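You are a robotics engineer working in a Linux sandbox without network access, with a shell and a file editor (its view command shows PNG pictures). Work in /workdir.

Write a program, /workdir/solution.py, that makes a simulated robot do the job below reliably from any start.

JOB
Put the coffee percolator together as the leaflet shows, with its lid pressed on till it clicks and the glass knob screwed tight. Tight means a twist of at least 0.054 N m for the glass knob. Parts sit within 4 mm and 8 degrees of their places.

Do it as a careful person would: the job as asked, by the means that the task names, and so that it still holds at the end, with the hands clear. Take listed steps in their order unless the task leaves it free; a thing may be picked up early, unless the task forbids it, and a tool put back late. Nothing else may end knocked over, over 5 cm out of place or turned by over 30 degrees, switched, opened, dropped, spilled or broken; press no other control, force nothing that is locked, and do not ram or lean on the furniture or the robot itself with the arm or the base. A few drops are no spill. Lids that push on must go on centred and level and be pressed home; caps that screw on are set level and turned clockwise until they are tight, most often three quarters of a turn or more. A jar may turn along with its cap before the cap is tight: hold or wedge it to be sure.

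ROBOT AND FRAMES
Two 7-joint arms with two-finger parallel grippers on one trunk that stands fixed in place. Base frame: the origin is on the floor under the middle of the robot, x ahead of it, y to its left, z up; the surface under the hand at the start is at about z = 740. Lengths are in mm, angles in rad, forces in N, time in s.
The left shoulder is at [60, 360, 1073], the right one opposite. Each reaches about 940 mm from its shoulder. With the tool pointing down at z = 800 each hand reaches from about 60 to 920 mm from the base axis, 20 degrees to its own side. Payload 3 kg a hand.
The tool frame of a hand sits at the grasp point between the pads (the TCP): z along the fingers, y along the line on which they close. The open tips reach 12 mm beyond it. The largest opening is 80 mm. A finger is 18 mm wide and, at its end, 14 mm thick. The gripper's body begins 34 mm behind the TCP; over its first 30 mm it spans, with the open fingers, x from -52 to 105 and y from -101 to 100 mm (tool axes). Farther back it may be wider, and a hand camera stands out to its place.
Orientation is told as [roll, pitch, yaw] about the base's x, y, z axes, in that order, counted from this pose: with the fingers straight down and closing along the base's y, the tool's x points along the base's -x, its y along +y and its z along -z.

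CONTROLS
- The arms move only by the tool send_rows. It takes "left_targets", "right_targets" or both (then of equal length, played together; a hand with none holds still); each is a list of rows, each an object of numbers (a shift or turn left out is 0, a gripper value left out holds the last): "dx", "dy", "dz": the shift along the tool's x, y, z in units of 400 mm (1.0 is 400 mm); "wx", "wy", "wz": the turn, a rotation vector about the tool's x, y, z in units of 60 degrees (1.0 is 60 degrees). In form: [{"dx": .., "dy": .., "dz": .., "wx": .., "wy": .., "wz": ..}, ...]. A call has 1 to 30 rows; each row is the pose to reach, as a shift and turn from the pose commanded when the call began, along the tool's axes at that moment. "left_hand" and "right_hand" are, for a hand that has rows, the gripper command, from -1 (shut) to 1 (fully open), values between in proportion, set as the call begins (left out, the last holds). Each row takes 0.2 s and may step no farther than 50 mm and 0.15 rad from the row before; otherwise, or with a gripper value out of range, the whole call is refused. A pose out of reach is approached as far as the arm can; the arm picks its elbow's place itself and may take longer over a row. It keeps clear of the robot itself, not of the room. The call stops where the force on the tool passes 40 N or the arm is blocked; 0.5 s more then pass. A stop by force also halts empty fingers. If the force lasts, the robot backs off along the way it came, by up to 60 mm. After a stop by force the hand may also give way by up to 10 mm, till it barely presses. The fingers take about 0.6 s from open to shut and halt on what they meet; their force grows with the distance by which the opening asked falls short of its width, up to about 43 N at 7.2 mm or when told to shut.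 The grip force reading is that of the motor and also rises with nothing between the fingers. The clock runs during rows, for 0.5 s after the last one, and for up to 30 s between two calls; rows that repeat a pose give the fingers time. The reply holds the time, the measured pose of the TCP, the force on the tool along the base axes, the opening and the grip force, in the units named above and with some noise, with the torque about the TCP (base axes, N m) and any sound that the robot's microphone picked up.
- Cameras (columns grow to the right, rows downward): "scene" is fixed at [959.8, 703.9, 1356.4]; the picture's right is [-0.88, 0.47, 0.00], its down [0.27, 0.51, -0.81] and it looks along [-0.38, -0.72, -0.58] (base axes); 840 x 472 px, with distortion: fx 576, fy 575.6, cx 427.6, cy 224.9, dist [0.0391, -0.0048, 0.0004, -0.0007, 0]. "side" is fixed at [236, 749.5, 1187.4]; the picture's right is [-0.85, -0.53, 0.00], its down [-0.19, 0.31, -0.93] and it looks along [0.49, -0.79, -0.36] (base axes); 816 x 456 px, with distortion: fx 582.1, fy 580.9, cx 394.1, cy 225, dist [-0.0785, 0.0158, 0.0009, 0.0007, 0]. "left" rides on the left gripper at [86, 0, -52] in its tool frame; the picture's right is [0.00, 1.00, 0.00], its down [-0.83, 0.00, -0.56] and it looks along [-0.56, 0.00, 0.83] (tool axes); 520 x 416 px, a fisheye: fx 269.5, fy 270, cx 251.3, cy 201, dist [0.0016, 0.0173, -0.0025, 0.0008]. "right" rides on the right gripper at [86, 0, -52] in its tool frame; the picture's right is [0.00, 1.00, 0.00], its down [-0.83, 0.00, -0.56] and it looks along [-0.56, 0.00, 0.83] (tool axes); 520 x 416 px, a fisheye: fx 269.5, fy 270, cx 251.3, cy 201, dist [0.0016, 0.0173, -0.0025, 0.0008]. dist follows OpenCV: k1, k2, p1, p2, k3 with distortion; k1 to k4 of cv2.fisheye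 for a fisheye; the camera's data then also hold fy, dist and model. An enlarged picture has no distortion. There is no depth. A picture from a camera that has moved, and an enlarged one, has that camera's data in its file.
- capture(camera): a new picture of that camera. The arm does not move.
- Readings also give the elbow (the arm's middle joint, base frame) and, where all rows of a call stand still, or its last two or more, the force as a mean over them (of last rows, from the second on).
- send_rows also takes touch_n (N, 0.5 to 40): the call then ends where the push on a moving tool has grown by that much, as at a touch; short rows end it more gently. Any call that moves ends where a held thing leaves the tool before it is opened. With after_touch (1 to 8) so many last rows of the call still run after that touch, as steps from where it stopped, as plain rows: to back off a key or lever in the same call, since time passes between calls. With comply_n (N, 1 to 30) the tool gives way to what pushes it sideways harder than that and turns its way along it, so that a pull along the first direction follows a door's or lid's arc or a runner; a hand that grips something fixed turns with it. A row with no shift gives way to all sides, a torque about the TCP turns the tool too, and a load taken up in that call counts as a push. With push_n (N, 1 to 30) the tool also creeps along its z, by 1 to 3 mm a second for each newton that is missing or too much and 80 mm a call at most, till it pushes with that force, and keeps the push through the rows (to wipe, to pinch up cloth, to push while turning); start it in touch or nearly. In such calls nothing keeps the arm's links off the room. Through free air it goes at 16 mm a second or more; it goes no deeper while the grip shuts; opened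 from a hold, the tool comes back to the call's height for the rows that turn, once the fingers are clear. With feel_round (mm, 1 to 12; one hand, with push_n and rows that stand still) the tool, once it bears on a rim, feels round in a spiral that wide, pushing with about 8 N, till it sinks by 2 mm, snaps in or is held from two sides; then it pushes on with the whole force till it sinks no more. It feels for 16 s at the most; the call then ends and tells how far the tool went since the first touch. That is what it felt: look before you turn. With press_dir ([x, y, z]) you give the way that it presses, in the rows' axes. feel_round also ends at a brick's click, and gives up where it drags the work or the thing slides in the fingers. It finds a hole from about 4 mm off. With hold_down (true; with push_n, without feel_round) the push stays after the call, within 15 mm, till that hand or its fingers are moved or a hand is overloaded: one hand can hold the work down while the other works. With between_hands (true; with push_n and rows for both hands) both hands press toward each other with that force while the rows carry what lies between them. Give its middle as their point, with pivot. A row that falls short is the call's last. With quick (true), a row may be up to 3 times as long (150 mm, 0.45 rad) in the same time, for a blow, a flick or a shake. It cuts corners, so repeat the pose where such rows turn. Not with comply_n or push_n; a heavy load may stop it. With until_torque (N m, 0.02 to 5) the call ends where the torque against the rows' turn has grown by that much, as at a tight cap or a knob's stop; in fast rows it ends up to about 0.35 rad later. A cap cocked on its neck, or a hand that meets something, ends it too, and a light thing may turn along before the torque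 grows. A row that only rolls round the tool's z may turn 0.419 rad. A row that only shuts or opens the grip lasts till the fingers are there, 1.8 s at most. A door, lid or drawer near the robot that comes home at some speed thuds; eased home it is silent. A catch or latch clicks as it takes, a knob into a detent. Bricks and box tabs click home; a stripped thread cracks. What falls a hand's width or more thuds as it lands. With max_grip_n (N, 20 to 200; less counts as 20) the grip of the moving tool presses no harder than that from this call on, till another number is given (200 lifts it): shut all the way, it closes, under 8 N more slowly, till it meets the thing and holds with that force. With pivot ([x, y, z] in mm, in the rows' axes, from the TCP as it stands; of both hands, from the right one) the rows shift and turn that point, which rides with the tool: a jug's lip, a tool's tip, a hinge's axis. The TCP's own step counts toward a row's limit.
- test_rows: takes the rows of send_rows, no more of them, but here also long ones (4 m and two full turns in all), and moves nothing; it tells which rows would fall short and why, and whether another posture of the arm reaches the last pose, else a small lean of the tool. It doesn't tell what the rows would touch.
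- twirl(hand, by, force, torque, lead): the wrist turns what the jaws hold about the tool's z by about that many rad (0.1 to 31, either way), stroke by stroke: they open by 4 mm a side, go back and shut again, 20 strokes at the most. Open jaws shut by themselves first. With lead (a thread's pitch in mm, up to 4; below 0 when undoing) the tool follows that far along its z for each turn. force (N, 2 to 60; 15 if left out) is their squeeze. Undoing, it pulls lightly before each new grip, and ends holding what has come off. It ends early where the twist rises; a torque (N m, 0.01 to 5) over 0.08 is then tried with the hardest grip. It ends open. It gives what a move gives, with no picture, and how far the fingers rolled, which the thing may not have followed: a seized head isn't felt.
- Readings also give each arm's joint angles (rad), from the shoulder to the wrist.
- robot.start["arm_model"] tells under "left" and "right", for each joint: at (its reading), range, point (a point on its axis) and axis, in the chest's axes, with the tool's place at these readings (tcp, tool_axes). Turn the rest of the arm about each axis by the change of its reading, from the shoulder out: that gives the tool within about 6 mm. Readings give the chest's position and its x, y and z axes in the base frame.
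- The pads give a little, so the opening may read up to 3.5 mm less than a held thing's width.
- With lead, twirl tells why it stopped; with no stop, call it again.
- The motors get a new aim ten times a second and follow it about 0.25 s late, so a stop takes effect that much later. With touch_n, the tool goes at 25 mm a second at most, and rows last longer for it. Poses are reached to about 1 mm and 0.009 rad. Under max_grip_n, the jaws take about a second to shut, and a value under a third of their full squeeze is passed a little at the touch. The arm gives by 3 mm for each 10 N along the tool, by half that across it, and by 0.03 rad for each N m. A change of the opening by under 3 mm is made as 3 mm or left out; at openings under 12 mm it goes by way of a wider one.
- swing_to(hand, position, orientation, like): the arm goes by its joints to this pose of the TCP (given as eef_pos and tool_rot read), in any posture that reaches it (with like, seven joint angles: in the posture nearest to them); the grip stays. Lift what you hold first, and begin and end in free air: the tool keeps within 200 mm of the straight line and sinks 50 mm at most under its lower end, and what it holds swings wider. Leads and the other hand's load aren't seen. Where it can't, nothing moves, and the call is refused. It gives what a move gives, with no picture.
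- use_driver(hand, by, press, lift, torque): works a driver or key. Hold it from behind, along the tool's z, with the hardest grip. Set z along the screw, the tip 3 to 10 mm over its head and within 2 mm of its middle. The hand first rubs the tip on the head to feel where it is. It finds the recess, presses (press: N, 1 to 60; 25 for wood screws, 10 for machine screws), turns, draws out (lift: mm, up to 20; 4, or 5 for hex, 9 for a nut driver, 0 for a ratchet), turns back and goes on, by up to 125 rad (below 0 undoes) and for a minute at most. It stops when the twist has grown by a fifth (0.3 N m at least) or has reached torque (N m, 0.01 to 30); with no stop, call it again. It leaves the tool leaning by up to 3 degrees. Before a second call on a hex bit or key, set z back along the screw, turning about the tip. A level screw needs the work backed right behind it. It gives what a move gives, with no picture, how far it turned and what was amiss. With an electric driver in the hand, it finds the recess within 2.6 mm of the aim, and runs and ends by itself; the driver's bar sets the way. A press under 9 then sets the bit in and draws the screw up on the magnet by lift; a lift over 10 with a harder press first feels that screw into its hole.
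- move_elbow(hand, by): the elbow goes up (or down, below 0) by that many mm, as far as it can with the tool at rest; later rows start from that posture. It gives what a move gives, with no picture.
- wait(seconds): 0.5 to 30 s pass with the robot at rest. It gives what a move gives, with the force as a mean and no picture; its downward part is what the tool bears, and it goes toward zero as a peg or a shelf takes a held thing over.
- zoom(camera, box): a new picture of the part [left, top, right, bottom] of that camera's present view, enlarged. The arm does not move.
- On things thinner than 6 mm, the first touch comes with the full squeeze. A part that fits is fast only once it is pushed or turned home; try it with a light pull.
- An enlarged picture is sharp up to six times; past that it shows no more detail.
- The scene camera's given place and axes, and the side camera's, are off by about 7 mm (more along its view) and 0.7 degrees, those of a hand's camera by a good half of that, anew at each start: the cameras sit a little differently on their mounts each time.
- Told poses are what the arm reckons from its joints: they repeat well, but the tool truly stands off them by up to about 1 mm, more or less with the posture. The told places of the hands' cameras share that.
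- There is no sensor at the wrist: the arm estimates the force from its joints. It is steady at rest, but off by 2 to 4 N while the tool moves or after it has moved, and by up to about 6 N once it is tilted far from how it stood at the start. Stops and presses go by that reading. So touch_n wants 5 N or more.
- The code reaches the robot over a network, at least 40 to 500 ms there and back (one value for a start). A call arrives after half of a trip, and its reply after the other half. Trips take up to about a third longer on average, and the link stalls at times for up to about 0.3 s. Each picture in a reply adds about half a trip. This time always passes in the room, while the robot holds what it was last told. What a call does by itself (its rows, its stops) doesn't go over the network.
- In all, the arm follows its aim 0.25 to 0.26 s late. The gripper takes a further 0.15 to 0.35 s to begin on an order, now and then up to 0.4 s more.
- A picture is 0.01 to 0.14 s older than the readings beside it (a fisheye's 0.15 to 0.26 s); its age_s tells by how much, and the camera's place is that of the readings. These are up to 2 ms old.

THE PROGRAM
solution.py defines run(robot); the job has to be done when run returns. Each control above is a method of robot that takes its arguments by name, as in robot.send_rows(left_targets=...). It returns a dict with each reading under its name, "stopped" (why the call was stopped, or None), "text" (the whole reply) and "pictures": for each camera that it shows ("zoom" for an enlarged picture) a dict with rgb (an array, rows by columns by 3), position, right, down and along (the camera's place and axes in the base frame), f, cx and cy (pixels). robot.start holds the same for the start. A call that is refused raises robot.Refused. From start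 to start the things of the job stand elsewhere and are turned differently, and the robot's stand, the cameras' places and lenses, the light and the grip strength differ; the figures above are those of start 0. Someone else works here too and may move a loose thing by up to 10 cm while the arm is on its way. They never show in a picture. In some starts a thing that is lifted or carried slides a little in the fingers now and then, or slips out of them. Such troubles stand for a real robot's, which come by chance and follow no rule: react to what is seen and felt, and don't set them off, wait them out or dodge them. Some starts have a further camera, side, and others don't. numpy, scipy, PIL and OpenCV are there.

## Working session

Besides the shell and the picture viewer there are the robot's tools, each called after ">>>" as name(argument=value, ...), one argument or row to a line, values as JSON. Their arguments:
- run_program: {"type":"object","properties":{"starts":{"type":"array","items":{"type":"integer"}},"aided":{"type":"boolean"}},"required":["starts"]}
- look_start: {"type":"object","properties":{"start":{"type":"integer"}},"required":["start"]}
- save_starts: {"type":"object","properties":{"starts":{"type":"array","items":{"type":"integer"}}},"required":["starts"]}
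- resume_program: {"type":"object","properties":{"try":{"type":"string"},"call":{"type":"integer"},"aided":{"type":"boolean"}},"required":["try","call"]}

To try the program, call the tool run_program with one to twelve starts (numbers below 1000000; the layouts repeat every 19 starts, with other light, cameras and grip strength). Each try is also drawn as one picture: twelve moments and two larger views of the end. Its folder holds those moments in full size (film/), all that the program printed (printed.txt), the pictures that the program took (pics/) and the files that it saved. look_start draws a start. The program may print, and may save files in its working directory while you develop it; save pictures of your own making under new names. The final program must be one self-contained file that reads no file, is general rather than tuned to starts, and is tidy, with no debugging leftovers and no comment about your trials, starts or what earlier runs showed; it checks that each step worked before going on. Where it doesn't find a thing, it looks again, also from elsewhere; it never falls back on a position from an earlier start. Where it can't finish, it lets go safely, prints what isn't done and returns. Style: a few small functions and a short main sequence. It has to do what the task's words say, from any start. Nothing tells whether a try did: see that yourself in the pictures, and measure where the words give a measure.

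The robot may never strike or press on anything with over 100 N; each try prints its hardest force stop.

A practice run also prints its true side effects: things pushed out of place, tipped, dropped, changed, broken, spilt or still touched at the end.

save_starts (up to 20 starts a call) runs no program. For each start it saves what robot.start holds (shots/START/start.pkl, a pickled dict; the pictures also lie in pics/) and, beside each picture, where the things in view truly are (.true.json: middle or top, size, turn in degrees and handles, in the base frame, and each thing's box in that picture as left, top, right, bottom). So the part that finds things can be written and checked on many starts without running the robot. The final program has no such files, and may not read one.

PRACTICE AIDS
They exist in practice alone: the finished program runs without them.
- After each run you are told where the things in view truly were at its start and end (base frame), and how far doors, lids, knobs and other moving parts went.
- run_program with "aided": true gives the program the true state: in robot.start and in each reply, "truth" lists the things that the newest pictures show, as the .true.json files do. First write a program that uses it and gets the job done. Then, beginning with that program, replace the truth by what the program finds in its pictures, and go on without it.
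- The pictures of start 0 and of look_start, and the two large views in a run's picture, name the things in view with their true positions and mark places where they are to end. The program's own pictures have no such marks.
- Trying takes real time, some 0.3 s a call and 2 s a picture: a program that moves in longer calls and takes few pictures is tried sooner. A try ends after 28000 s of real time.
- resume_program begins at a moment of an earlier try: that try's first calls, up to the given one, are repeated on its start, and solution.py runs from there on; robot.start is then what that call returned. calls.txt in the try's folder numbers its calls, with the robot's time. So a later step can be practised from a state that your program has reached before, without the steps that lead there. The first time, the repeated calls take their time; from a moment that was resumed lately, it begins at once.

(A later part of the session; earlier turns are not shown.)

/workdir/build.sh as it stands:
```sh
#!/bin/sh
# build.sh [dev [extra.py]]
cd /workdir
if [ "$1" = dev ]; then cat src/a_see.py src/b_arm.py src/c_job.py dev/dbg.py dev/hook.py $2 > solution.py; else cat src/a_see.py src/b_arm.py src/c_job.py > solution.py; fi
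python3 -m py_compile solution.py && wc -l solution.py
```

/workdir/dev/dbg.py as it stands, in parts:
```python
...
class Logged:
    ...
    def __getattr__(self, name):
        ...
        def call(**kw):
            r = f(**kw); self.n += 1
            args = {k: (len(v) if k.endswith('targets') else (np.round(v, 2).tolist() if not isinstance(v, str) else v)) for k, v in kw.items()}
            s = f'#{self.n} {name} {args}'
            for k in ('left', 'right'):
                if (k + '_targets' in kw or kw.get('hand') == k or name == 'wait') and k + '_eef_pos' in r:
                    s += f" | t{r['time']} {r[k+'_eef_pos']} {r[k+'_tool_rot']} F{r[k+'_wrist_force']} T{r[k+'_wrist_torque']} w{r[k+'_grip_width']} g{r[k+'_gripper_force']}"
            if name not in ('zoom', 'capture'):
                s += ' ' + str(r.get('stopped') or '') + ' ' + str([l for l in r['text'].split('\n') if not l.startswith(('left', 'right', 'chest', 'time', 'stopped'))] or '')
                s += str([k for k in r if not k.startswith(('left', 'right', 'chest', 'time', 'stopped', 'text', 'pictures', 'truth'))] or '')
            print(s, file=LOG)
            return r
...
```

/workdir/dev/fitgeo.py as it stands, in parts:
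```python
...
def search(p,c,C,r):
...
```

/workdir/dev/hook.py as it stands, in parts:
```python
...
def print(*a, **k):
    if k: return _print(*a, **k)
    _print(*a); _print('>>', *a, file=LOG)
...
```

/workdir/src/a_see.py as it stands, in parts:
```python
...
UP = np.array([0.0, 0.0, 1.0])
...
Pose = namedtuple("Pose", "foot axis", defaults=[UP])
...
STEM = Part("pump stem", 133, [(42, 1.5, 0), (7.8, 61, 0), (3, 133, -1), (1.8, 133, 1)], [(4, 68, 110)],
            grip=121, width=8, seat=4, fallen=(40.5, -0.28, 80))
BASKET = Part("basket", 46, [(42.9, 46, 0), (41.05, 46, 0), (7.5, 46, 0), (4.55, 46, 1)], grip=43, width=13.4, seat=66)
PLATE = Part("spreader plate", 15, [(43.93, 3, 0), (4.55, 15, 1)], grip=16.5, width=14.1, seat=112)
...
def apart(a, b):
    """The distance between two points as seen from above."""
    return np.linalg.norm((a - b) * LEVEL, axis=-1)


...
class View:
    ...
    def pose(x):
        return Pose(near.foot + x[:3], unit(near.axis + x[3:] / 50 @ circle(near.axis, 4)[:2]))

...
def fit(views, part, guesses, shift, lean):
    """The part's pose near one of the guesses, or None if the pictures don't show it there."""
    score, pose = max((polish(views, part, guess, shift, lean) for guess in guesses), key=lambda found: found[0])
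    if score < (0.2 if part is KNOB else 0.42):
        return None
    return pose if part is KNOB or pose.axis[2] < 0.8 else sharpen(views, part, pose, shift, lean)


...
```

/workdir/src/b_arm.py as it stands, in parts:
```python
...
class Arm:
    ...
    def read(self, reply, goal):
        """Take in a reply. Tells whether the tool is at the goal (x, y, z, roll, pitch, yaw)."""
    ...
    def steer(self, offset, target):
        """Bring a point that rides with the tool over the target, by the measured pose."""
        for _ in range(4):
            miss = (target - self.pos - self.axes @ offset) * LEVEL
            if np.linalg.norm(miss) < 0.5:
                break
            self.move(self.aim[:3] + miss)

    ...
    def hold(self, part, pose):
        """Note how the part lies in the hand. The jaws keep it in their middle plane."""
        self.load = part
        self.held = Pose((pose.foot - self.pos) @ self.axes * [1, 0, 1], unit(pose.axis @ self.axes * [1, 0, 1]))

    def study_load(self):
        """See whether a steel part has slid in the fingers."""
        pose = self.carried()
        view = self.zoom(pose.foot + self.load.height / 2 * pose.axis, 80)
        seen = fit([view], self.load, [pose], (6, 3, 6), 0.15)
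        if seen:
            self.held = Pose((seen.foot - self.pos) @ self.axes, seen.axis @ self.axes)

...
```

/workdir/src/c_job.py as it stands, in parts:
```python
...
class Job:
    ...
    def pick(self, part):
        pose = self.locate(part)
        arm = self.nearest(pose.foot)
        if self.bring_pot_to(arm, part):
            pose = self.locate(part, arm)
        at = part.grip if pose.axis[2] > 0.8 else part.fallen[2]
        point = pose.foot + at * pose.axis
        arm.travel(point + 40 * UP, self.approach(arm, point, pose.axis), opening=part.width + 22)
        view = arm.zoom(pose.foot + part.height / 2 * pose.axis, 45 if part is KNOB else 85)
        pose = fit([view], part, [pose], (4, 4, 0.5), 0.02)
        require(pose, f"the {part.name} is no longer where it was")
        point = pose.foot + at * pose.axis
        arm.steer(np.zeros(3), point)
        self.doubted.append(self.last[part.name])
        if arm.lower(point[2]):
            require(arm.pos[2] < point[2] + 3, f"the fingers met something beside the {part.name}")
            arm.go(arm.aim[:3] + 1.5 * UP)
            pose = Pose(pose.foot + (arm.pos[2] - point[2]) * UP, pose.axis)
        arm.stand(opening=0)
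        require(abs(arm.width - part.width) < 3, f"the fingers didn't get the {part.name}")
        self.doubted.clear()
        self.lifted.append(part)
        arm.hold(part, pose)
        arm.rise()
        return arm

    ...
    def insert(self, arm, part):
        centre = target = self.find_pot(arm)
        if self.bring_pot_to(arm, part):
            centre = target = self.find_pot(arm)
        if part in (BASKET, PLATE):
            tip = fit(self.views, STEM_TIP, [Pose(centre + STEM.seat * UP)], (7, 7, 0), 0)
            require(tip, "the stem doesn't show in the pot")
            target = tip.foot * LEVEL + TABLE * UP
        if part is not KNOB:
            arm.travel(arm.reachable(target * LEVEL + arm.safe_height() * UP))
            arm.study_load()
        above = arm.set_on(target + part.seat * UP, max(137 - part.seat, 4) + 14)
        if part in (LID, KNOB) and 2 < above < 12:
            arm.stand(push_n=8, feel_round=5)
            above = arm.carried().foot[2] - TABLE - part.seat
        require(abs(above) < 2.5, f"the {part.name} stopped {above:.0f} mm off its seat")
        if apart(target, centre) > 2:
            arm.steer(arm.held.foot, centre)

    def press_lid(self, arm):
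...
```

```bash
cd /workdir; grep -v '^#' runs/017_start0/calls.log | sed 's/array//g' | cut -c1-200 | grep -v 'FIT calibrate'; grep -n -B22 -A6 "stopped 19 mm" runs/017_start0/calls.log | sed 's/array//g'| cut -c1-220
```

```text
  FIT recognise pot [0.91] (([639.7, 109.9, 741.5]), ([ -0.1,  -0.3, 100. ])) [[1.0, 1.0]]  truth [639.5 113.1 740. ] t0 y159.0
  MOUNT left [ 3.94 -1.61  1.3  -0.25  0.04  0.04]
>> Done: calibrate the left camera
  FIT recognise pot [0.91] (([635.8, 113.2, 746.8]), ([  0.3,   0.2, 100. ])) [[1.0, 1.0]]  truth [639.5 113.1 740. ] t0 y159.0
  MOUNT right [-1.33 -0.71  7.54  0.22  0.48  0.04]
>> Done: calibrate the right camera
  FIT recognise pump stem [0.81, 0.29] (([637.5, 326.4, 744.3]), ([ -0.2,   0.1, 100. ])) [[0.9, 0.5, 1.0, 1.0], [0.8, 0.8, 1.0, 1.0]]  truth [636. 326. 744.] t0 y-91.0
  FIT pick pump stem [0.82] (([637.6, 326.2, 744.9]), ([ -0.8,   0.3, 100. ])) [[1.0, 0.6, 0.9, 1.0]]  truth [636. 326. 744.] t0 y-91.0
  FIT recognise pot [0.86] (([639.9, 112.9, 739.5]), ([ -0.1,   0.3, 100. ])) [[1.0, 0.8]]  truth [639.5 113.1 740. ] t0 y159.0
  FIT study_load pump stem [0.38] ('None', ([641., 112., 920.]))   truth [640. 112. 901.] t0 y-95.0
>> Trying again: the pump stem stopped 19 mm off its seat
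  FIT recognise pot [0.87] (([639.6, 113. , 740.2]), ([  0.1,   0.1, 100. ])) [[1.0, 0.8]]  truth [639.5 113.1 740. ] t0 y159.0
  FIT study_load pump stem [0.41] ('None', ([642., 113., 920.]))   truth [640. 113. 901.] t1 y-96.0
>> Trying again: the pump stem slipped out of the fingers
  FIT recognise pump stem [0.07, 0.21] ('None', ([618., 344., 744.]))   truth [639. 112. 744.] t0 y-105.0
  FIT recognise pump stem [0.55, 0.22] (([640.3, 111.9, 744.4]), ([ -0.4,   0.1, 100. ])) [[0.6, 0.8, 1.0, 1.0], [0.5, 0.7, 1.0, 1.0]]  truth [639. 112. 744.] t0 y-105.0
  FIT pick pump stem [0.5] (([640.7, 112.1, 744.9]), ([ -0.8,   0.2, 100. ])) [[0.2, 0.7, 1.0, 1.0]]  truth [639. 112. 744.] t0 y-105.0
  FIT recognise pot [0.86] (([639.7, 113. , 739.7]), ([ -0. ,   0.3, 100. ])) [[1.0, 0.7]]  truth [639.5 113.1 740. ] t0 y159.0
  FIT study_load pump stem [0.74] (([640. , 112.7, 919.2]), ([ -0.5,  -0.2, 100. ])) [[0.8, 0.7, 0.2, 0.8]]  truth [638. 113. 918.] t0 y-105.0
  FIT recognise pot [0.89] (([639.6, 114.4, 740. ]), ([ -0.2,  -0.4, 100. ])) [[1.0, 1.0]]  truth [639.5 113.1 740. ] t0 y159.0
  FIT check tip of the stem [0.96] (([640.1, 113.3, 744. ]), ([ -0.,  -0., 100.])) [[1.0, 1.0]]  truth [639. 113. 744.] t0 y-105.0
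>> Done: put in the pump stem
  FIT recognise basket [0.8] (([761.1, 324. , 744.3]), ([  0. ,   0.2, 100. ])) [[1.0, 0.9, 0.5, 1.0]]  truth [760. 324. 744.] t0 y-91.0
  FIT pick basket [0.9] (([761. , 324.1, 744.2]), ([  0.5,   0.3, 100. ])) [[1.0, 1.0, 1.0, 1.0]]  truth [760. 324. 744.] t0 y-91.0
  FIT recognise pot [0.69] (([639.4, 113.6, 740.3]), ([  0.3,  -0.1, 100. ])) [[0.8, 0.6]]  truth [639.5 113.1 740. ] t0 y159.0
  FIT insert tip of the stem [0.95] (([640.6, 112.7, 744. ]), ([ -0.,   0., 100.])) [[1.0, 1.0]]  truth [639. 113. 744.] t0 y-105.0
  FIT study_load basket [0.76] (([638.9, 112.6, 919.9]), ([  0.9,   0.1, 100. ])) [[0.7, 0.8, 0.8, 1.0]]  truth [639. 112. 920.] t0 y-91.0
  FIT recognise pot [0.88] (([639. , 113.2, 740.3]), ([  0.3,   0.3, 100. ])) [[1.0, 1.0]]  truth [639.5 113.1 740. ] t0 y159.0
  FIT check basket [0.67] (([641.7, 112.2, 806. ]), ([ -0.,   0., 100.])) [[0.9, 0.7, 0.5, 0.6]]  truth [641. 112. 806.] t0 y-91.0
>> Done: put in the basket
  FIT recognise spreader plate [0.98] (([ 630.7, -162.2,  744.2]), ([ -0. ,   0.2, 100. ])) [[1.0, 1.0]]  truth [ 630. -162.  744.] t0 y-95.0
  FIT pick spreader plate [0.98] (([ 630.7, -161.9,  743.7]), ([ -0.1,   0.2, 100. ])) [[1.0, 1.0]]  truth [ 630. -162.  744.] t0 y-95.0
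>> Trying again: the spreader plate slipped out of the fingers
  FIT recognise spreader plate [0.99] (([ 631.2, -160.8,  744.2]), ([ -0.1,   0.2, 100. ])) [[1.0, 1.0]]  truth [ 630. -160.  744.] t0 y-90.0
  FIT pick spreader plate [0.97] (([ 631. , -160.3,  744. ]), ([ -0.1,   0.2, 100. ])) [[1.0, 1.0]]  truth [ 630. -160.  744.] t0 y-90.0
  FIT recognise pot [0.77] (([639.8, 112.8, 739.7]), ([ -0.1,   0.3, 100. ])) [[0.9, 0.7]]  truth [639.5 113.1 740. ] t0 y159.0
  FIT insert tip of the stem [0.96] (([641.3, 111.4, 744. ]), ([ -0.,  -0., 100.])) [[1.0, 1.0]]  truth [640. 112. 744.] t0 y-105.0
  FIT study_load spreader plate [0.72] (([642.2, 111.1, 936.4]), ([  0. ,   0.2, 100. ])) [[0.8, 1.0]]  truth [641. 111. 936.] t0 y-90.0
  FIT recognise pot [0.88] (([639.2, 112.9, 740. ]), ([  0.2,   0.2, 100. ])) [[1.0, 1.0]]  truth [639.5 113.1 740. ] t0 y159.0
  FIT check spreader plate [0.9] (([639.6, 112.9, 852. ]), ([ -0.,   0., 100.])) [[1.0, 0.7]]  truth [639. 113. 852.] t0 y-90.0
>> Done: put in the spreader plate
  FIT recognise lid [0.86] (([ 757.5, -207.7,  744. ]), ([ -0.1,   0.3, 100. ])) [[1.0, 0.8, 1.0]]  truth [ 756. -207.  744.] t0 y-95.0
  FIT pick lid [0.88] (([ 757.3, -207.6,  743.9]), ([  0. ,   0.3, 100. ])) [[0.8, 1.0, 1.0]]  truth [ 756. -207.  744.] t0 y-95.0
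  FIT recognise pot [0.55] (([639.9, 113.5, 739.4]), ([ -0.3,  -0.1, 100. ])) [[0.7, 0.5]]  truth [639.5 113.1 740. ] t0 y159.0
  FIT study_load lid [0.66] (([639.4, 112.8, 921.6]), ([ -0.6,   0.1, 100. ])) [[0.7, 0.7, 0.8]]  truth [638. 113. 921.] t0 y-89.0
>> Done: put in the lid
  FIT recognise glass knob [0.3, 0.14] (([ 633. , -258.4,  742.9]), ([-6.2, -3.1, 99.8]))  [0.22, 0.29] truth [ 630. -259.  744.] t0 y-95.0
  FIT pick glass knob [0.39] (([ 632.7, -259.7,  743.4]), ([-4.2, -1.6, 99.9]))  [0.34] truth [ 630. -259.  744.] t0 y-95.0
  FIT recognise pot [0.91] (([640.5, 113.5, 740. ]), ([ -0.2,   0.1, 100. ])) [[1.0, 1.0, 1.0]]  truth [639.5 114.1 740. ] t0 y159.0
>> Done: put in the glass knob
  FIT recognise pot [0.87] (([639.4, 113.7, 740.3]), ([  0.2,   0.3, 100. ])) [[1.0, 0.8, 1.0]]  truth [639.5 113.1 740. ] t0 y159.0
  HANDLE 162.7 truth [639.5 113.1 740. ] t0 y159.0 truth [639. 114. 895.] t0 y-37.0
  FIT recognise pot [0.87] (([639.7, 113.4, 740.4]), ([  0.1,   0.2, 100. ])) [[1.0, 0.8, 1.0]]  truth [639.5 113.1 740. ] t0 y159.0
  HANDLE 162.7 truth [639.5 113.1 740. ] t0 y159.0 truth [639. 114. 894.] t0 y-123.0
  FIT recognise pot [0.86] (([640.1, 113.3, 740.4]), ([  0.1,   0.1, 100. ])) [[1.0, 0.8, 1.0]]  truth [640.5 113.1 740. ] t0 y159.0
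  HANDLE 162.4 truth [640.5 113.1 740. ] t0 y159.0 truth [639. 114. 893.] t0 y151.0
  FIT recognise pot [0.88] (([640.2, 113.2, 740.1]), ([  0.3,   0.3, 100. ])) [[1.0, 0.8, 1.0]]  truth [640.5 113.1 740. ] t0 y159.0
  HANDLE 162.1 truth [640.5 113.1 740. ] t0 y159.0 truth [640. 113. 892.] t0 y66.0
  FIT recognise pot [0.86] (([640.7, 113. , 740.2]), ([ -0. ,   0.3, 100. ])) [[1.0, 0.8, 1.0]]  truth [640.5 113.1 740. ] t0 y159.0
  HANDLE 162.1 truth [640.5 113.1 740. ] t0 y159.0 truth [640. 113. 892.] t0 y49.0
  FIT recognise pot [0.87] (([641.1, 112.8, 740.1]), ([  0.1,   0.2, 100. ])) [[1.0, 0.8, 1.0]]  truth [641.5 113.1 740. ] t0 y159.0
  HANDLE 162.1 truth [641.5 113.1 740. ] t0 y159.0 truth [640. 113. 892.] t0 y31.0
  FIT recognise pot [0.86] (([641.7, 112.4, 740.1]), ([  0.1,   0.1, 100. ])) [[1.0, 0.8, 1.0]]  truth [641.5 112.1 740. ] t0 y159.0
  HANDLE 162.1 truth [641.5 112.1 740. ] t0 y159.0 truth [641. 113. 892.] t0 y14.0
  FIT recognise pot [0.86] (([641.4, 111.8, 739.8]), ([  0.3,   0.2, 100. ])) [[1.0, 0.8, 1.0]]  truth [641.4 112.  740. ] t0 y158.0
  HANDLE 162.1 truth [641.4 112.  740. ] t0 y158.0 truth [641. 112. 891.] t0 y-3.0
  FIT recognise pot [0.87] (([642.4, 111.7, 740.2]), ([  0.1,   0.3, 100. ])) [[1.0, 0.8, 1.0]]  truth [642.4 112.  740. ] t0 y158.0
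  HANDLE 161.6 truth [642.4 112.  740. ] t0 y158.0 truth [641. 112. 891.] t0 y-21.0
  FIT recognise pot [0.86] (([642.9, 111.4, 740.2]), ([  0.2,   0.1, 100. ])) [[1.0, 0.8, 1.0]]  truth [642.4 112.  740. ] t0 y158.0
  HANDLE 161.3 truth [642.4 112.  740. ] t0 y158.0 truth [642. 112. 891.] t0 y-38.0
  FIT recognise pot [0.86] (([644.4, 109.7, 740. ]), ([  0.3,   0.4, 100. ])) [[1.0, 0.9, 1.0]]  truth [644.3 110.1 740. ] t0 y142.0
  HANDLE 147.5 truth [644.3 110.1 740. ] t0 y142.0 truth [644. 110. 891.] t0 y-54.0
>> top [645.1 109.8 937.6]
>> Done: screw the knob tight
>> real time 1413 cpu 26
78-  FIT recognise pump stem [0.81, 0.29] (([637.5, 326.4, 744.3]), ([ -0.2,   0.1, 100. ])) [[0.9, 0.5, 1.0, 1.0], [0.8, 0.8, 1.0, 1.0]]  truth [636. 326. 744.] t0 y-91.0
79-#62 send_rows {'left_targets': 11, 'left_hand': -0.25} | t86.9 [637.3, 326.6, 955.0] [-0.002, 0.002, -0.002] F[-0.7, 1.0, 2.0] T[-0.3, 0.11, 0.07] w30.2 g0.1  
80-#63 send_rows {'touch_n': 10, 'left_targets': 6} | t89.7 [637.3, 326.4, 905.2] [-0.002, 0.002, -0.002] F[0.5, 0.5, 1.4] T[-0.08, 0.2, 0.18] w30.2 g0.0  
81-#64 send_rows {'left_targets': 1} | t90.5 [637.3, 326.4, 905.3] [-0.002, 0.002, -0.002] F[0.6, 0.6, 1.4] T[-0.08, 0.2, 0.18] w30.2 g0.0  
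82-#65 zoom {'camera': 'left', 'box': [126, 58, 376, 308]}
83-  FIT pick pump stem [0.82] (([637.6, 326.2, 744.9]), ([ -0.8,   0.3, 100. ])) [[1.0, 0.6, 0.9, 1.0]]  truth [636. 326. 744.] t0 y-91.0
84-#66 send_rows {'left_targets': 2} | t91.9 [636.6, 326.7, 905.2] [-0.002, 0.002, -0.002] F[0.6, 0.7, 1.5] T[-0.04, 0.3, 0.07] w30.2 g0.0  
85-#67 send_rows {'touch_n': 8, 'left_targets': 7} | t94.3 [636.5, 326.7, 865.8] [-0.002, 0.002, -0.002] F[-0.8, 1.1, 1.7] T[-0.18, 0.01, 0.04] w30.2 g0.2  
86-#68 send_rows {'left_targets': 6, 'left_hand': -1.0} | t96.5 [636.5, 326.7, 865.8] [-0.002, 0.002, -0.002] F[-0.8, 1.0, 1.7] T[-0.19, 0.0, 0.04] w8.0 g43.2  
87-#69 send_rows {'left_targets': 5} | t98.1 [636.5, 327.0, 891.3] [-0.002, 0.002, -0.002] F[-0.4, 0.9, -0.3] T[-0.26, 0.11, 0.14] w5.9 g42.8  
88-#70 send_rows {'left_targets': 7} | t100.1 [636.2, 326.9, 1041.1] [-0.002, 0.002, 0.0] F[-1.1, 0.2, -0.6] T[-0.07, 0.14, -0.04] w6.2 g43.1  
89-#71 send_rows {'left_targets': 4} | t101.5 [603.4, 236.8, 1040.6] [-0.002, 0.002, -0.002] F[0.5, 0.7, 0.5] T[-0.24, 0.22, 0.04] w6.0 g42.8  
90-#72 send_rows {'left_targets': 1} | t102.3 [603.4, 236.8, 1040.5] [-0.002, 0.002, -0.002] F[0.4, 0.6, 0.6] T[-0.23, 0.21, 0.05] w6.0 g43.0  
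91-#73 zoom {'camera': 'left', 'box': [42, 91, 212, 261]}
92-  FIT recognise pot [0.86] (([639.9, 112.9, 739.5]), ([ -0.1,   0.3, 100. ])) [[1.0, 0.8]]  truth [639.5 113.1 740. ] t0 y159.0
93-#74 send_rows {'left_targets': 5} | t104.3 [639.7, 112.2, 1040.5] [-0.002, -0.002, 0.0] F[0.0, 1.1, 0.7] T[-0.26, 0.14, -0.14] w6.0 g43.0  
94-#75 send_rows {'left_targets': 1} | t105.2 [639.7, 112.7, 1040.6] [-0.002, -0.002, 0.0] F[-0.2, 1.1, 0.6] T[-0.31, 0.09, -0.13] w6.0 g43.4  
95-#76 zoom {'camera': 'left', 'box': [109, 81, 393, 366]}
96-  FIT study_load pump stem [0.38] ('None', ([641., 112., 920.]))   truth [640. 112. 901.] t0 y-95.0
97-#77 send_rows {'left_targets': 2} | t106.6 [639.7, 112.6, 1041.1] [0.003, 0.005, 0.0] F[-0.6, 1.1, 0.3] T[-0.25, -0.01, -0.07] w6.0 g43.1  
98-#78 send_rows {'touch_n': 10, 'left_targets': 4} | t108.7 [639.4, 112.7, 1011.7] [0.003, 0.005, 0.0] F[-0.3, 1.2, 1.0] T[-0.16, -0.01, 0.06] w6.0 g43.3  
99-#79 send_rows {'touch_n': 8, 'left_targets': 20} | t114.9 [639.6, 112.9, 883.8] [-0.004, 0.01, -0.002] F[-1.3, 0.9, 1.4] T[-0.21, -0.02, -0.03] w5.9 g42.7 stopped in row 20 (left hand): the force on the tool changed b
100:>> Trying again: the pump stem stopped 19 mm off its seat
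101-#80 send_rows {'left_targets': 5} | t116.5 [639.8, 113.2, 908.7] [-0.004, 0.01, 0.0] F[-0.1, 1.2, 0.0] T[-0.28, 0.16, -0.05] w6.0 g43.0  
102-#81 send_rows {'left_targets': 7} | t118.5 [639.4, 113.3, 1041.8] [-0.004, 0.01, 0.0] F[0.0, 0.1, -0.1] T[0.01, 0.1, -0.11] w6.0 g43.0  
103-#82 send_rows {'left_targets': 5} | t120.1 [607.5, 236.4, 1040.9] [0.002, 0.004, -0.002] F[0.1, 0.2, 0.4] T[-0.14, 0.06, -0.14] w6.0 g42.7  
104-#83 send_rows {'left_targets': 1} | t120.9 [607.4, 236.2, 1040.7] [0.002, 0.004, -0.002] F[0.0, 0.4, 0.4] T[-0.08, 0.08, -0.12] w6.0 g42.9  
105-#84 zoom {'camera': 'left', 'box': [41, 91, 211, 261]}
106-  FIT recognise pot [0.87] (([639.6, 113. , 740.2]), ([  0.1,   0.1, 100. ])) [[1.0, 0.8]]  truth [639.5 113.1 740. ] t0 y159.0
```

View /workdir/runs/017_start0/film.png

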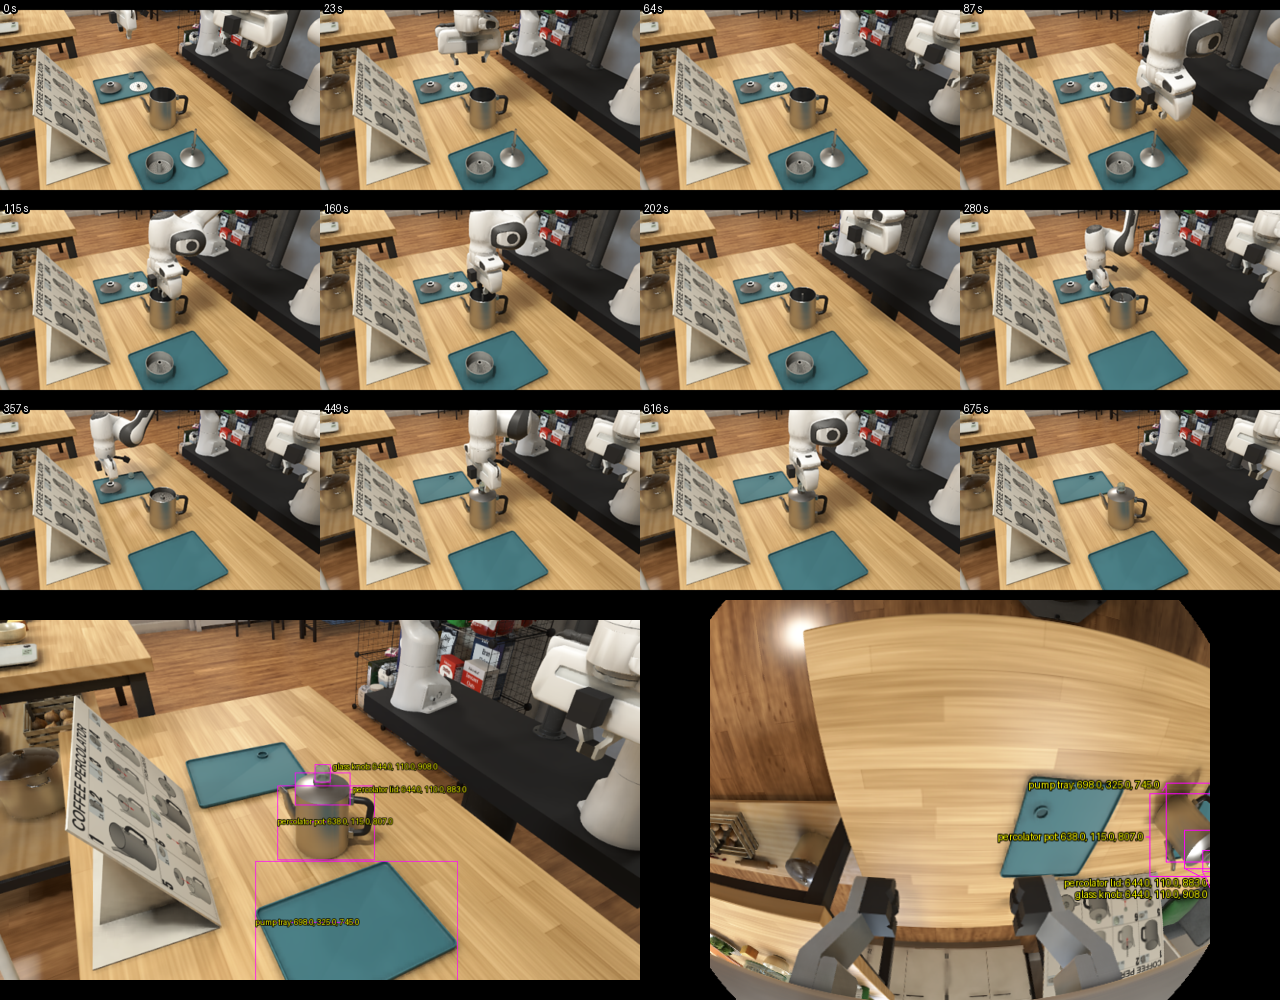

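```bash
cd /workdir; grep -n -B6 -A3 "plate slipped" runs/017_start0/calls.log | cut -c1-200; grep -n "push_n" runs/017_start0/calls.log | cut -c1-230 | head -12; python3 - <<'E'
s=open('src/a_see.py').read()
s=s.replace('grip=121, width=8','grip=108, width=8').replace('grip=43, width=13.4','grip=42, width=13.4')
open('src/a_see.py','w').write(s)
s=open('src/b_arm.py').read()
s=s.replace('''        seen = fit([view], self.load, [pose], (6, 3, 6), 0.15)
''','''        guesses = [Pose(pose.foot - slide * UP, pose.axis) for slide in (0, 9, 18, 27)]
        seen = fit([view], self.load, guesses, (6, 3, 5), 0.15)
''')
open('src/b_arm.py','w').write(s)
s=open('src/c_job.py').read()
s=s.replace('''        if apart(target, centre) > 2:
            arm.steer(arm.held.foot, centre)
''','''        if part in (BASKET, PLATE):
            arm.steer(arm.held.foot, centre)
''')
s=s.replace('''        arm.hold(part, pose)
''','''        arm.hold(part, Pose(pose.foot + at * (pose.axis - UP)) if pose.axis[2] > 0.8 else pose)
''')
open('src/c_job.py','w').write(s)
s=open('dev/dbg.py').read()
s=s.replace("r = f(**kw); self.n += 1","t0 = _time.time(); r = f(**kw); self.n += 1")
s=s.replace("s = f'#{self.n} {name} {args}'","s = f'#{self.n} R{_time.time() - t0:.1f} {name} {args}'")
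open('dev/dbg.py','w').write(s)
E
./build.sh dev
```

```text
226-  FIT pick spreader plate [0.98] (array([ 630.7, -161.9,  743.7]), array([ -0.1,   0.2, 100. ])) [[1.0, 1.0]]  truth [ 630. -162.  744.] t0 y-95.0
227-#185 send_rows {'right_targets': 2} | t277.5 [630.5, -162.0, 799.9] [0.0, 0.004, -0.002] F[2.2, 0.8, 0.2] T[-0.16, 0.32, -0.07] w35.8 g0.2  
228-#186 send_rows {'touch_n': 8, 'right_targets': 7} | t279.9 [630.8, -161.9, 759.8] [0.0, 0.004, -0.002] F[0.7, -1.0, 0.0] T[0.09, 0.13, -0.09] w35.8 g0.2  
229-#187 send_rows {'right_targets': 6, 'right_hand': -1.0} | t282.3 [630.8, -161.9, 759.9] [0.0, 0.004, -0.002] F[0.8, -1.0, 0.0] T[0.08, 0.14, -0.09] w14.1 g43.0  
230-#188 send_rows {'right_targets': 5} | t283.9 [630.6, -161.8, 784.4] [0.0, 0.004, -0.002] F[1.2, 0.2, -1.9] T[-0.09, 0.15, -0.37] w14.1 g43.2  
231-#189 send_rows {'right_targets': 8} | t285.4 [631.2, -162.1, 890.1] [0.0, 0.004, -0.002] F[2.6, -0.1, -0.7] T[-0.13, 0.51, 0.02] w0.0 g32.7 stopped in row 5 (right hand): the held thing left the t
232:>> Trying again: the spreader plate slipped out of the fingers
233-#190 send_rows {'right_targets': 6, 'right_hand': -0.6} | t287.4 [631.0, -162.0, 890.3] [0.0, 0.004, -0.002] F[2.0, 0.1, -0.5] T[-0.13, 0.45, 0.0] w16.0 g0.1  
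234-#191 send_rows {'right_targets': 5} | t289.0 [630.8, -162.2, 915.3] [0.0, 0.004, -0.002] F[1.6, -1.5, -0.6] T[0.18, 0.52, -0.06] w16.0 g0.1  
235-#192 send_rows {'right_targets': 3} | t290.2 [630.6, -162.2, 955.4] [0.0, 0.004, -0.002] F[0.1, 0.0, -1.0] T[-0.04, -0.09, -0.03] w16.0 g0.1  
307:#252 send_rows {'push_n': 12, 'press_dir': [-0.0, -0.0, 1.0], 'right_targets': 9} | t384.4 [640.1, 114.1, 901.3] [0.003, 0.0, -0.002] F[-2.0, -4.4, 11.7] T[0.03, 0.35, -0.03] w30.9 g43.2  
308:#253 send_rows {'push_n': 20, 'press_dir': [-0.0, -0.0, 1.0], 'right_targets': 9} | t386.8 [640.1, 114.1, 900.4] [0.002, 0.0, 0.0] F[-4.7, -6.6, 20.0] T[-0.11, 0.52, 0.01] w30.9 g43.2  ['heard: snap']['heard']
365:#303 send_rows {'push_n': 12, 'left_targets': 6} | t472.6 [639.5, 114.4, 917.7] [-0.002, -0.002, 0.749] F[-4.0, 2.1, 11.1] T[-0.16, 0.08, 0.0] w28.4 g43.4  
366:#304 send_rows {'push_n': 12, 'left_targets': 13} | t475.9 [639.7, 113.5, 916.8] [0.007, -0.002, -0.752] F[-3.9, 2.0, 12.8] T[-0.1, 0.26, -0.1] w28.4 g43.0  
379:#315 send_rows {'push_n': 12, 'left_targets': 6} | t493.4 [639.5, 114.1, 918.7] [0.0, -0.004, 0.751] F[-5.1, 2.4, 10.9] T[-0.09, -0.04, 0.04] w27.9 g42.3  
380:#316 send_rows {'push_n': 12, 'left_targets': 13} | t496.6 [639.6, 113.5, 917.7] [0.002, -0.005, -0.752] F[-0.7, 1.1, 10.7] T[-0.1, 0.18, 0.02] w27.9 g42.8  
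394:#328 send_rows {'push_n': 12, 'left_targets': 6} | t515.5 [639.9, 113.8, 918.1] [-0.003, 0.0, 0.747] F[-4.6, 0.8, 11.7] T[0.2, 0.15, -0.12] w27.2 g42.0  
395:#329 send_rows {'push_n': 12, 'left_targets': 13} | t518.7 [640.1, 113.4, 917.0] [0.0, -0.003, -0.747] F[-4.1, 1.7, 12.6] T[-0.23, 0.16, 0.03] w27.2 g42.4  
411:#343 send_rows {'push_n': 12, 'left_targets': 6} | t538.6 [640.8, 113.6, 918.0] [0.002, -0.004, 0.148] F[-5.4, 3.0, 11.1] T[-0.15, 0.19, 0.05] w27.9 g42.9  
412:#344 send_rows {'push_n': 12, 'left_targets': 4} | t540.1 [640.8, 113.3, 917.8] [0.0, -0.007, -0.154] F[-6.7, 2.1, 13.1] T[-0.06, 0.14, -0.07] w27.9 g42.6  
429:#359 send_rows {'push_n': 12, 'left_targets': 6} | t560.5 [641.2, 113.5, 917.9] [0.0, -0.004, 0.151] F[-2.6, 3.7, 11.6] T[-0.28, 0.28, -0.17] w28.6 g43.2  
430:#360 send_rows {'push_n': 12, 'left_targets': 4} | t561.9 [641.3, 113.3, 917.7] [0.0, -0.003, -0.154] F[-4.1, 4.9, 11.7] T[-0.39, 0.19, 0.11] w28.6 g43.0  
782 solution.py
```

>>> run_program(
  starts=[64,63],
)

```text
start 64: the program ran to its end; ended at 654 s after 413 calls; force stops 0; side effects: none; picture: runs/018_start64/film.png
truly, at the start (base frame, mm): percolator pot middle [756.0, 92.0, 807.0], turned 133.0 degrees; pump stem middle [683.0, 325.0, 810.0], turned -90.0 degrees; coffee basket middle [807.0, 325.0, 767.0], turned -90.0 degrees; spreader plate middle [677.0, -190.0, 751.0], turned -90.0 degrees; percolator lid middle [807.0, -225.0, 760.0], turned -90.0 degrees; glass knob middle [578.0, -218.0, 757.0], turned 80.0 degrees; lid tray middle [745.0, -225.0, 745.0], turned -90.0 degrees; pump tray middle [745.0, 325.0, 745.0], turned -90.0 degrees
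truly, at the end (base frame, mm): percolator pot middle [726.0, 69.0, 807.0], turned 115.0 degrees; pump stem middle [729.0, 63.0, 810.0], turned -109.0 degrees; coffee basket middle [729.0, 63.0, 829.0], turned -109.0 degrees; spreader plate middle [729.0, 63.0, 859.0], turned -107.0 degrees; percolator lid middle [729.0, 63.0, 883.0], turned -107.0 degrees; glass knob middle [729.0, 63.0, 908.0], turned 60.0 degrees
Done: calibrate the left camera
Done: calibrate the right camera
Done: put in the pump stem
Done: put in the basket
Done: put in the spreader plate
Done: put in the lid
Done: put in the glass knob
top [729.5  63.4 936.8]
Done: screw the knob tight
real time 1685 cpu 30

start 63: the program ran to its end; ended at 675 s after 394 calls; force stops 0; side effects: none; picture: runs/018_start63/film.png
truly, at the start (base frame, mm): percolator pot middle [687.0, 165.0, 807.0], turned 76.0 degrees; pump stem middle [584.0, 412.0, 810.0], turned -96.0 degrees; coffee basket middle [707.0, 399.0, 767.0], turned -96.0 degrees; spreader plate middle [577.0, -90.0, 751.0], turned -90.0 degrees; percolator lid middle [707.0, -125.0, 760.0], turned -90.0 degrees; glass knob middle [535.0, -174.0, 761.0], turned -99.0 degrees; lid tray middle [645.0, -125.0, 745.0], turned -90.0 degrees; pump tray middle [645.0, 405.0, 745.0], turned -96.0 degrees
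truly, at the end (base frame, mm): percolator pot middle [675.0, 148.0, 807.0], turned 62.0 degrees; pump stem middle [672.0, 141.0, 810.0], turned -113.0 degrees; coffee basket middle [672.0, 141.0, 829.0], turned -104.0 degrees; spreader plate middle [672.0, 141.0, 859.0], turned -103.0 degrees; percolator lid middle [672.0, 141.0, 883.0], turned -104.0 degrees; glass knob middle [672.0, 141.0, 908.0], turned -67.0 degrees; pump tray middle [645.0, 405.0, 745.0], turned -96.0 degrees
Done: calibrate the left camera
Done: calibrate the right camera
Done: put in the pump stem
Done: put in the basket
Done: put in the spreader plate
Done: put in the lid
Done: put in the glass knob
top [672.9 141.4 938.2]
Done: screw the knob tight
real time 1588 cpu 29
```

```bash
cd /workdir; cat > dev/show.sh <<'E'
#!/bin/sh
grep -v '^#' /workdir/runs/$1/calls.log | sed 's/array//g; s/  */ /g; s/(\[ */[/g; s/\])/]/g' | cut -c1-${2:-170} | grep -v 'FIT calibrate'
E
chmod +x dev/show.sh; dev/show.sh 018_start64; python3 - <<'E'
import re,collections
for r in ('018_start64','018_start63'):
    T=collections.defaultdict(lambda:[0,0,0]); last=0; ph=[]; acc=0;t0=0
    for l in open(f'/workdir/runs/{r}/calls.log'):
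        m=re.match(r'#\d+ R([\d.]+) (\w+)',l)
        if m:
            t=re.search(r'\| t([\d.]+)',l); dt=0
            if t: dt=float(t[1])-last; last=float(t[1])
            T[m[2]][0]+=1; T[m[2]][1]+=float(m[1]); T[m[2]][2]+=dt
            if m[2]=='send_rows': acc+=float(m[1])
        elif 'Done' in l: ph.append((l[9:30].strip(),round(acc),round(last-t0))); acc=0;t0=last
    print(dict(T)); print(ph)
E
top -bn1 | head -12
```

```text
 FIT recognise pot [0.9] ([756.3, 80.5, 736.5], [-0. , 0.2, 100. ]) [[1.0, 0.9]] 
 MOUNT left [ 6.14 6.09 -0.16 0.11 0.1 -0.15]
>> Done: calibrate the left camera
 FIT recognise pot [0.9] ([762.5, 90.5, 737.9], [0. , -0.1, 100. ]) [[1.0, 0.9]] 
 MOUNT right [-4.09 1.02 -2.46 0.34 0.28 -0.63]
>> Done: calibrate the right camera
 FIT recognise pump stem [0.78, 0.31] ([683.4, 325.3, 745.2], [-0.2, -0.1, 100. ]) [[0.9, 0.2, 1.0, 1.0], [0.8, 0.7, 1.0, 1.0]] 
 FIT pick pump stem [0.77] ([683.7, 325.4, 745. ], [-0.8, 0.2, 100. ]) [[0.9, 0.5, 1.0, 1.0]] 
 FIT recognise pot [0.91] ([760.9, 87.1, 740. ], [0.2, 0.1, 100. ]) [[0.9, 0.9]] 
 FIT study_load pump stem [0.59, 0.35, 0.36, 0.35] ([761.8, 87.1, 919.6], [-0.1, 0.1, 100. ]) [[0.8, 0.7, 0.1, 0.7]] 
 FIT recognise pot [0.87] ([760.5, 87.3, 739.8], [0.2, -0.2, 100. ]) [[1.0, 1.0]] 
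 FIT check tip of the stem [0.97] ([760.6, 86.6, 744. ], [-0., 0., 100.]) [[1.0, 1.0]] 
>> Done: put in the pump stem
 FIT recognise basket [0.39] ('None', [664., -192., 744.]) 
 FIT recognise basket [0.24] ('None', [774., 331., 744.]) 
 FIT recognise basket [0.83] ([807.2, 325.3, 744.3], [-0.1, 0.2, 100. ]) [[1.0, 0.9, 0.4, 1.0]] 
 FIT pick basket [0.8] ([807. , 325.5, 744.2], [0.5, 0. , 100. ]) [[0.9, 0.8, 1.0, 1.0]] 
 FIT recognise pot [0.67] ([760.4, 87.5, 740.5], [0.4, -0.1, 100. ]) [[0.7, 0.7]] 
 FIT insert tip of the stem [0.95] ([760.8, 86.3, 744. ], [-0., 0., 100.]) [[1.0, 1.0]] 
 FIT study_load basket [0.75, 0.42, 0.22, 0.22] ([761.5, 87.3, 920.2], [0.6, 0. , 100. ]) [[0.6, 0.8, 0.8, 1.0]] 
 FIT recognise pot [0.89] ([761. , 87.6, 740. ], [-0. , -0.4, 100. ]) [[1.0, 0.9]] 
 FIT check basket [0.73] ([760.6, 87. , 806. ], [-0., 0., 100.]) [[1.0, 0.8, 0.6, 0.6]] 
>> Done: put in the basket
 FIT recognise spreader plate [0.99] ([677.6, -189.6, 744.2], [0., 0., 100.]) [[1.0, 1.0]] 
 FIT recognise pot [0.89] ([760.7, 87.3, 740. ], [0.2, -0.1, 100. ]) [[1.0, 0.9]] 
 HANDLE 138.0 
 FIT recognise spreader plate [0.98] ([677.5, -189.5, 744.4], [-0., -0., 100.]) [[1.0, 1.0]] 
 FIT pick spreader plate [0.97] ([677.6, -189.5, 744.3], [-0., 0., 100.]) [[1.0, 1.0]] 
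 FIT recognise pot [0.72] ([729. , 66.5, 739.3], [-0.4, -0.2, 100. ]) [[0.8, 0.8]] 
 FIT insert tip of the stem [0.95] ([728. , 65.1, 744. ], [-0., -0., 100.]) [[1.0, 1.0]] 
 FIT study_load spreader plate [0.64, 0.44, 0.31, 0.2] ([726.4, 63.9, 938.2], [-0., 0., 100.]) [[0.6, 0.7]] 
 FIT recognise pot [0.84] ([728.1, 65.6, 739.9], [0.1, 0.3, 100. ]) [[1.0, 1.0]] 
 FIT check spreader plate [0.87] ([728. , 65.7, 852. ], [-0., 0., 100.]) [[0.8, 0.6]] 
>> Done: put in the spreader plate
 FIT recognise lid [0.84] ([807.5, -224.6, 744.3], [-0.2, 0.1, 100. ]) [[1.0, 0.7, 1.0]] 
 FIT pick lid [0.88] ([807.3, -224.2, 744. ], [0.2, 0.2, 100. ]) [[0.9, 0.9, 1.0]] 
 FIT recognise pot [0.6] ([728.9, 66. , 739.8], [-0.3, 0. , 100. ]) [[0.7, 0.7]] 
 FIT study_load lid [0.65, 0.38, 0.27, 0.21] ([725.9, 63.8, 920.7], [0., -0., 100.]) [[0.8, 0.7, 0.7]] 
>> Done: put in the lid
 FIT recognise glass knob [0.33, 0.11] ([578.1, -218.2, 739.5], [3.9, 3.7, 99.9]) [0.12, 0.08] 
 FIT recognise pot [0.81] ([728.5, 66.7, 740.2], [0.3, -0.1, 100. ]) [[1.0, 0.7, 1.0]] 
 HANDLE 137.0 
 FIT recognise glass knob [0.3, 0.11] ([579.3, -216.7, 739.4], [0.1, -3. , 100. ]) [0.12, 0.09] 
 FIT pick glass knob [0.33] ([579.4, -217. , 739.8], [-0.1, -1. , 100. ]) [0.09] 
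 FIT recognise pot [0.93] ([724.5, 63.5, 740.1], [-0.2, 0. , 100. ]) [[0.9, 1.0, 1.0]] 
>> Done: put in the glass knob
 FIT recognise pot [0.85] ([723.8, 63.8, 740.2], [0.1, -0. , 100. ]) [[1.0, 0.9, 1.0]] 
 HANDLE 138.5 
 FIT recognise pot [0.85] ([724.6, 64.1, 740.3], [0.3, -0. , 100. ]) [[1.0, 0.9, 1.0]] 
 HANDLE 136.2 
 FIT recognise pot [0.86] ([725. , 64.1, 740.3], [0.2, -0.1, 100. ]) [[1.0, 0.9, 1.0]] 
 HANDLE 136.9 
 FIT recognise pot [0.86] ([726.6, 63.5, 740.4], [-0. , -0.1, 100. ]) [[1.0, 0.8, 1.0]] 
 HANDLE 135.6 
 FIT recognise pot [0.86] ([726.7, 63.2, 740.1], [0.1, -0. , 100. ]) [[1.0, 0.8, 1.0]] 
 HANDLE 134.8 
 FIT recognise pot [0.84] ([726.5, 62.8, 740.2], [0.3, 0.1, 100. ]) [[1.0, 0.8, 1.0]] 
 HANDLE 134.8 
 FIT recognise pot [0.85] ([727. , 63.2, 740.3], [0.3, -0.2, 100. ]) [[1.0, 0.9, 1.0]] 
 HANDLE 134.5 
 FIT recognise pot [0.85] ([727.6, 63.3, 740. ], [0.1, -0.1, 100. ]) [[1.0, 0.8, 1.0]] 
 HANDLE 134.8 
 FIT recognise pot [0.83] ([727.6, 63.2, 740.1], [0.1, -0.1, 100. ]) [[1.0, 0.8, 1.0]] 
 HANDLE 134.5 
 FIT recognise pot [0.86] ([728.1, 63.3, 740.3], [0.2, -0.1, 100. ]) [[1.0, 0.8, 1.0]] 
 HANDLE 134.0 
 FIT recognise pot [0.85] ([729.4, 63.4, 740. ], [0.1, -0.1, 100. ]) [[1.0, 0.9, 1.0]] 
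 HANDLE 118.8 
>> top [729.5 63.4 936.8]
>> Done: screw the knob tight
>> real time 1685 cpu 30
{'send_rows': [347, 1592.1999999999991, 653.6], 'capture': [12, 12.900000000000002, 0], 'zoom': [54, 53.09999999999999, 0]}
[('calibrate the left ca', 55, 34), ('calibrate the right c', 40, 25), ('put in the pump stem', 134, 66), ('put in the basket', 138, 66), ('put in the spreader p', 204, 90), ('put in the lid', 156, 56), ('put in the glass knob', 214, 96), ('screw the knob tight', 643, 215)]
{'send_rows': [331, 1478.3000000000006, 674.5], 'capture': [12, 15.8, 0], 'zoom': [51, 65.89999999999998, 0]}
[('calibrate the left ca', 59, 38), ('calibrate the right c', 43, 28), ('put in the pump stem', 157, 78), ('put in the basket', 150, 64), ('put in the spreader p', 218, 96), ('put in the lid', 152, 58), ('put in the glass knob', 153, 73), ('screw the knob tight', 541, 234)]
top - 23:22:50 up 12:48,  0 users,  load average: 0.04, 0.03, 0.00
Tasks: 80 total, 1 running, 79 sleep, 0 d-sleep, 0 stopped, 0 zombie
%Cpu(s):  0.0 us,  2.4 sy,  0.0 ni, 95.1 id,  0.0 wa,  0.0 hi,  0.0 si,  2.4 st 
MiB Mem :   3984.7 total,   3798.3 free,    250.7 used,    119.1 buff/cache     
MiB Swap:      0.0 total,      0.0 free,      0.0 used.   3734.1 avail Mem 

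  PID USER      PR  NI    VIRT    RES    SHR S  %CPU  %MEM     TIME+ COMMAND
    1 root      10 -10   64944  13036   9976 S   0.0   0.3   1:23.70 process_a+
    2 root      20   0       0      0      0 S   0.0   0.0   0:00.00 kthreadd
    3 root      20   0       0      0      0 S   0.0   0.0   0:00.00 pool_work+
    4 root       0 -20       0      0      0 I   0.0   0.0   0:00.00 kworker/R+
    5 root       0 -20       0      0      0 I   0.0   0.0   0:00.00 kworker/R+
```

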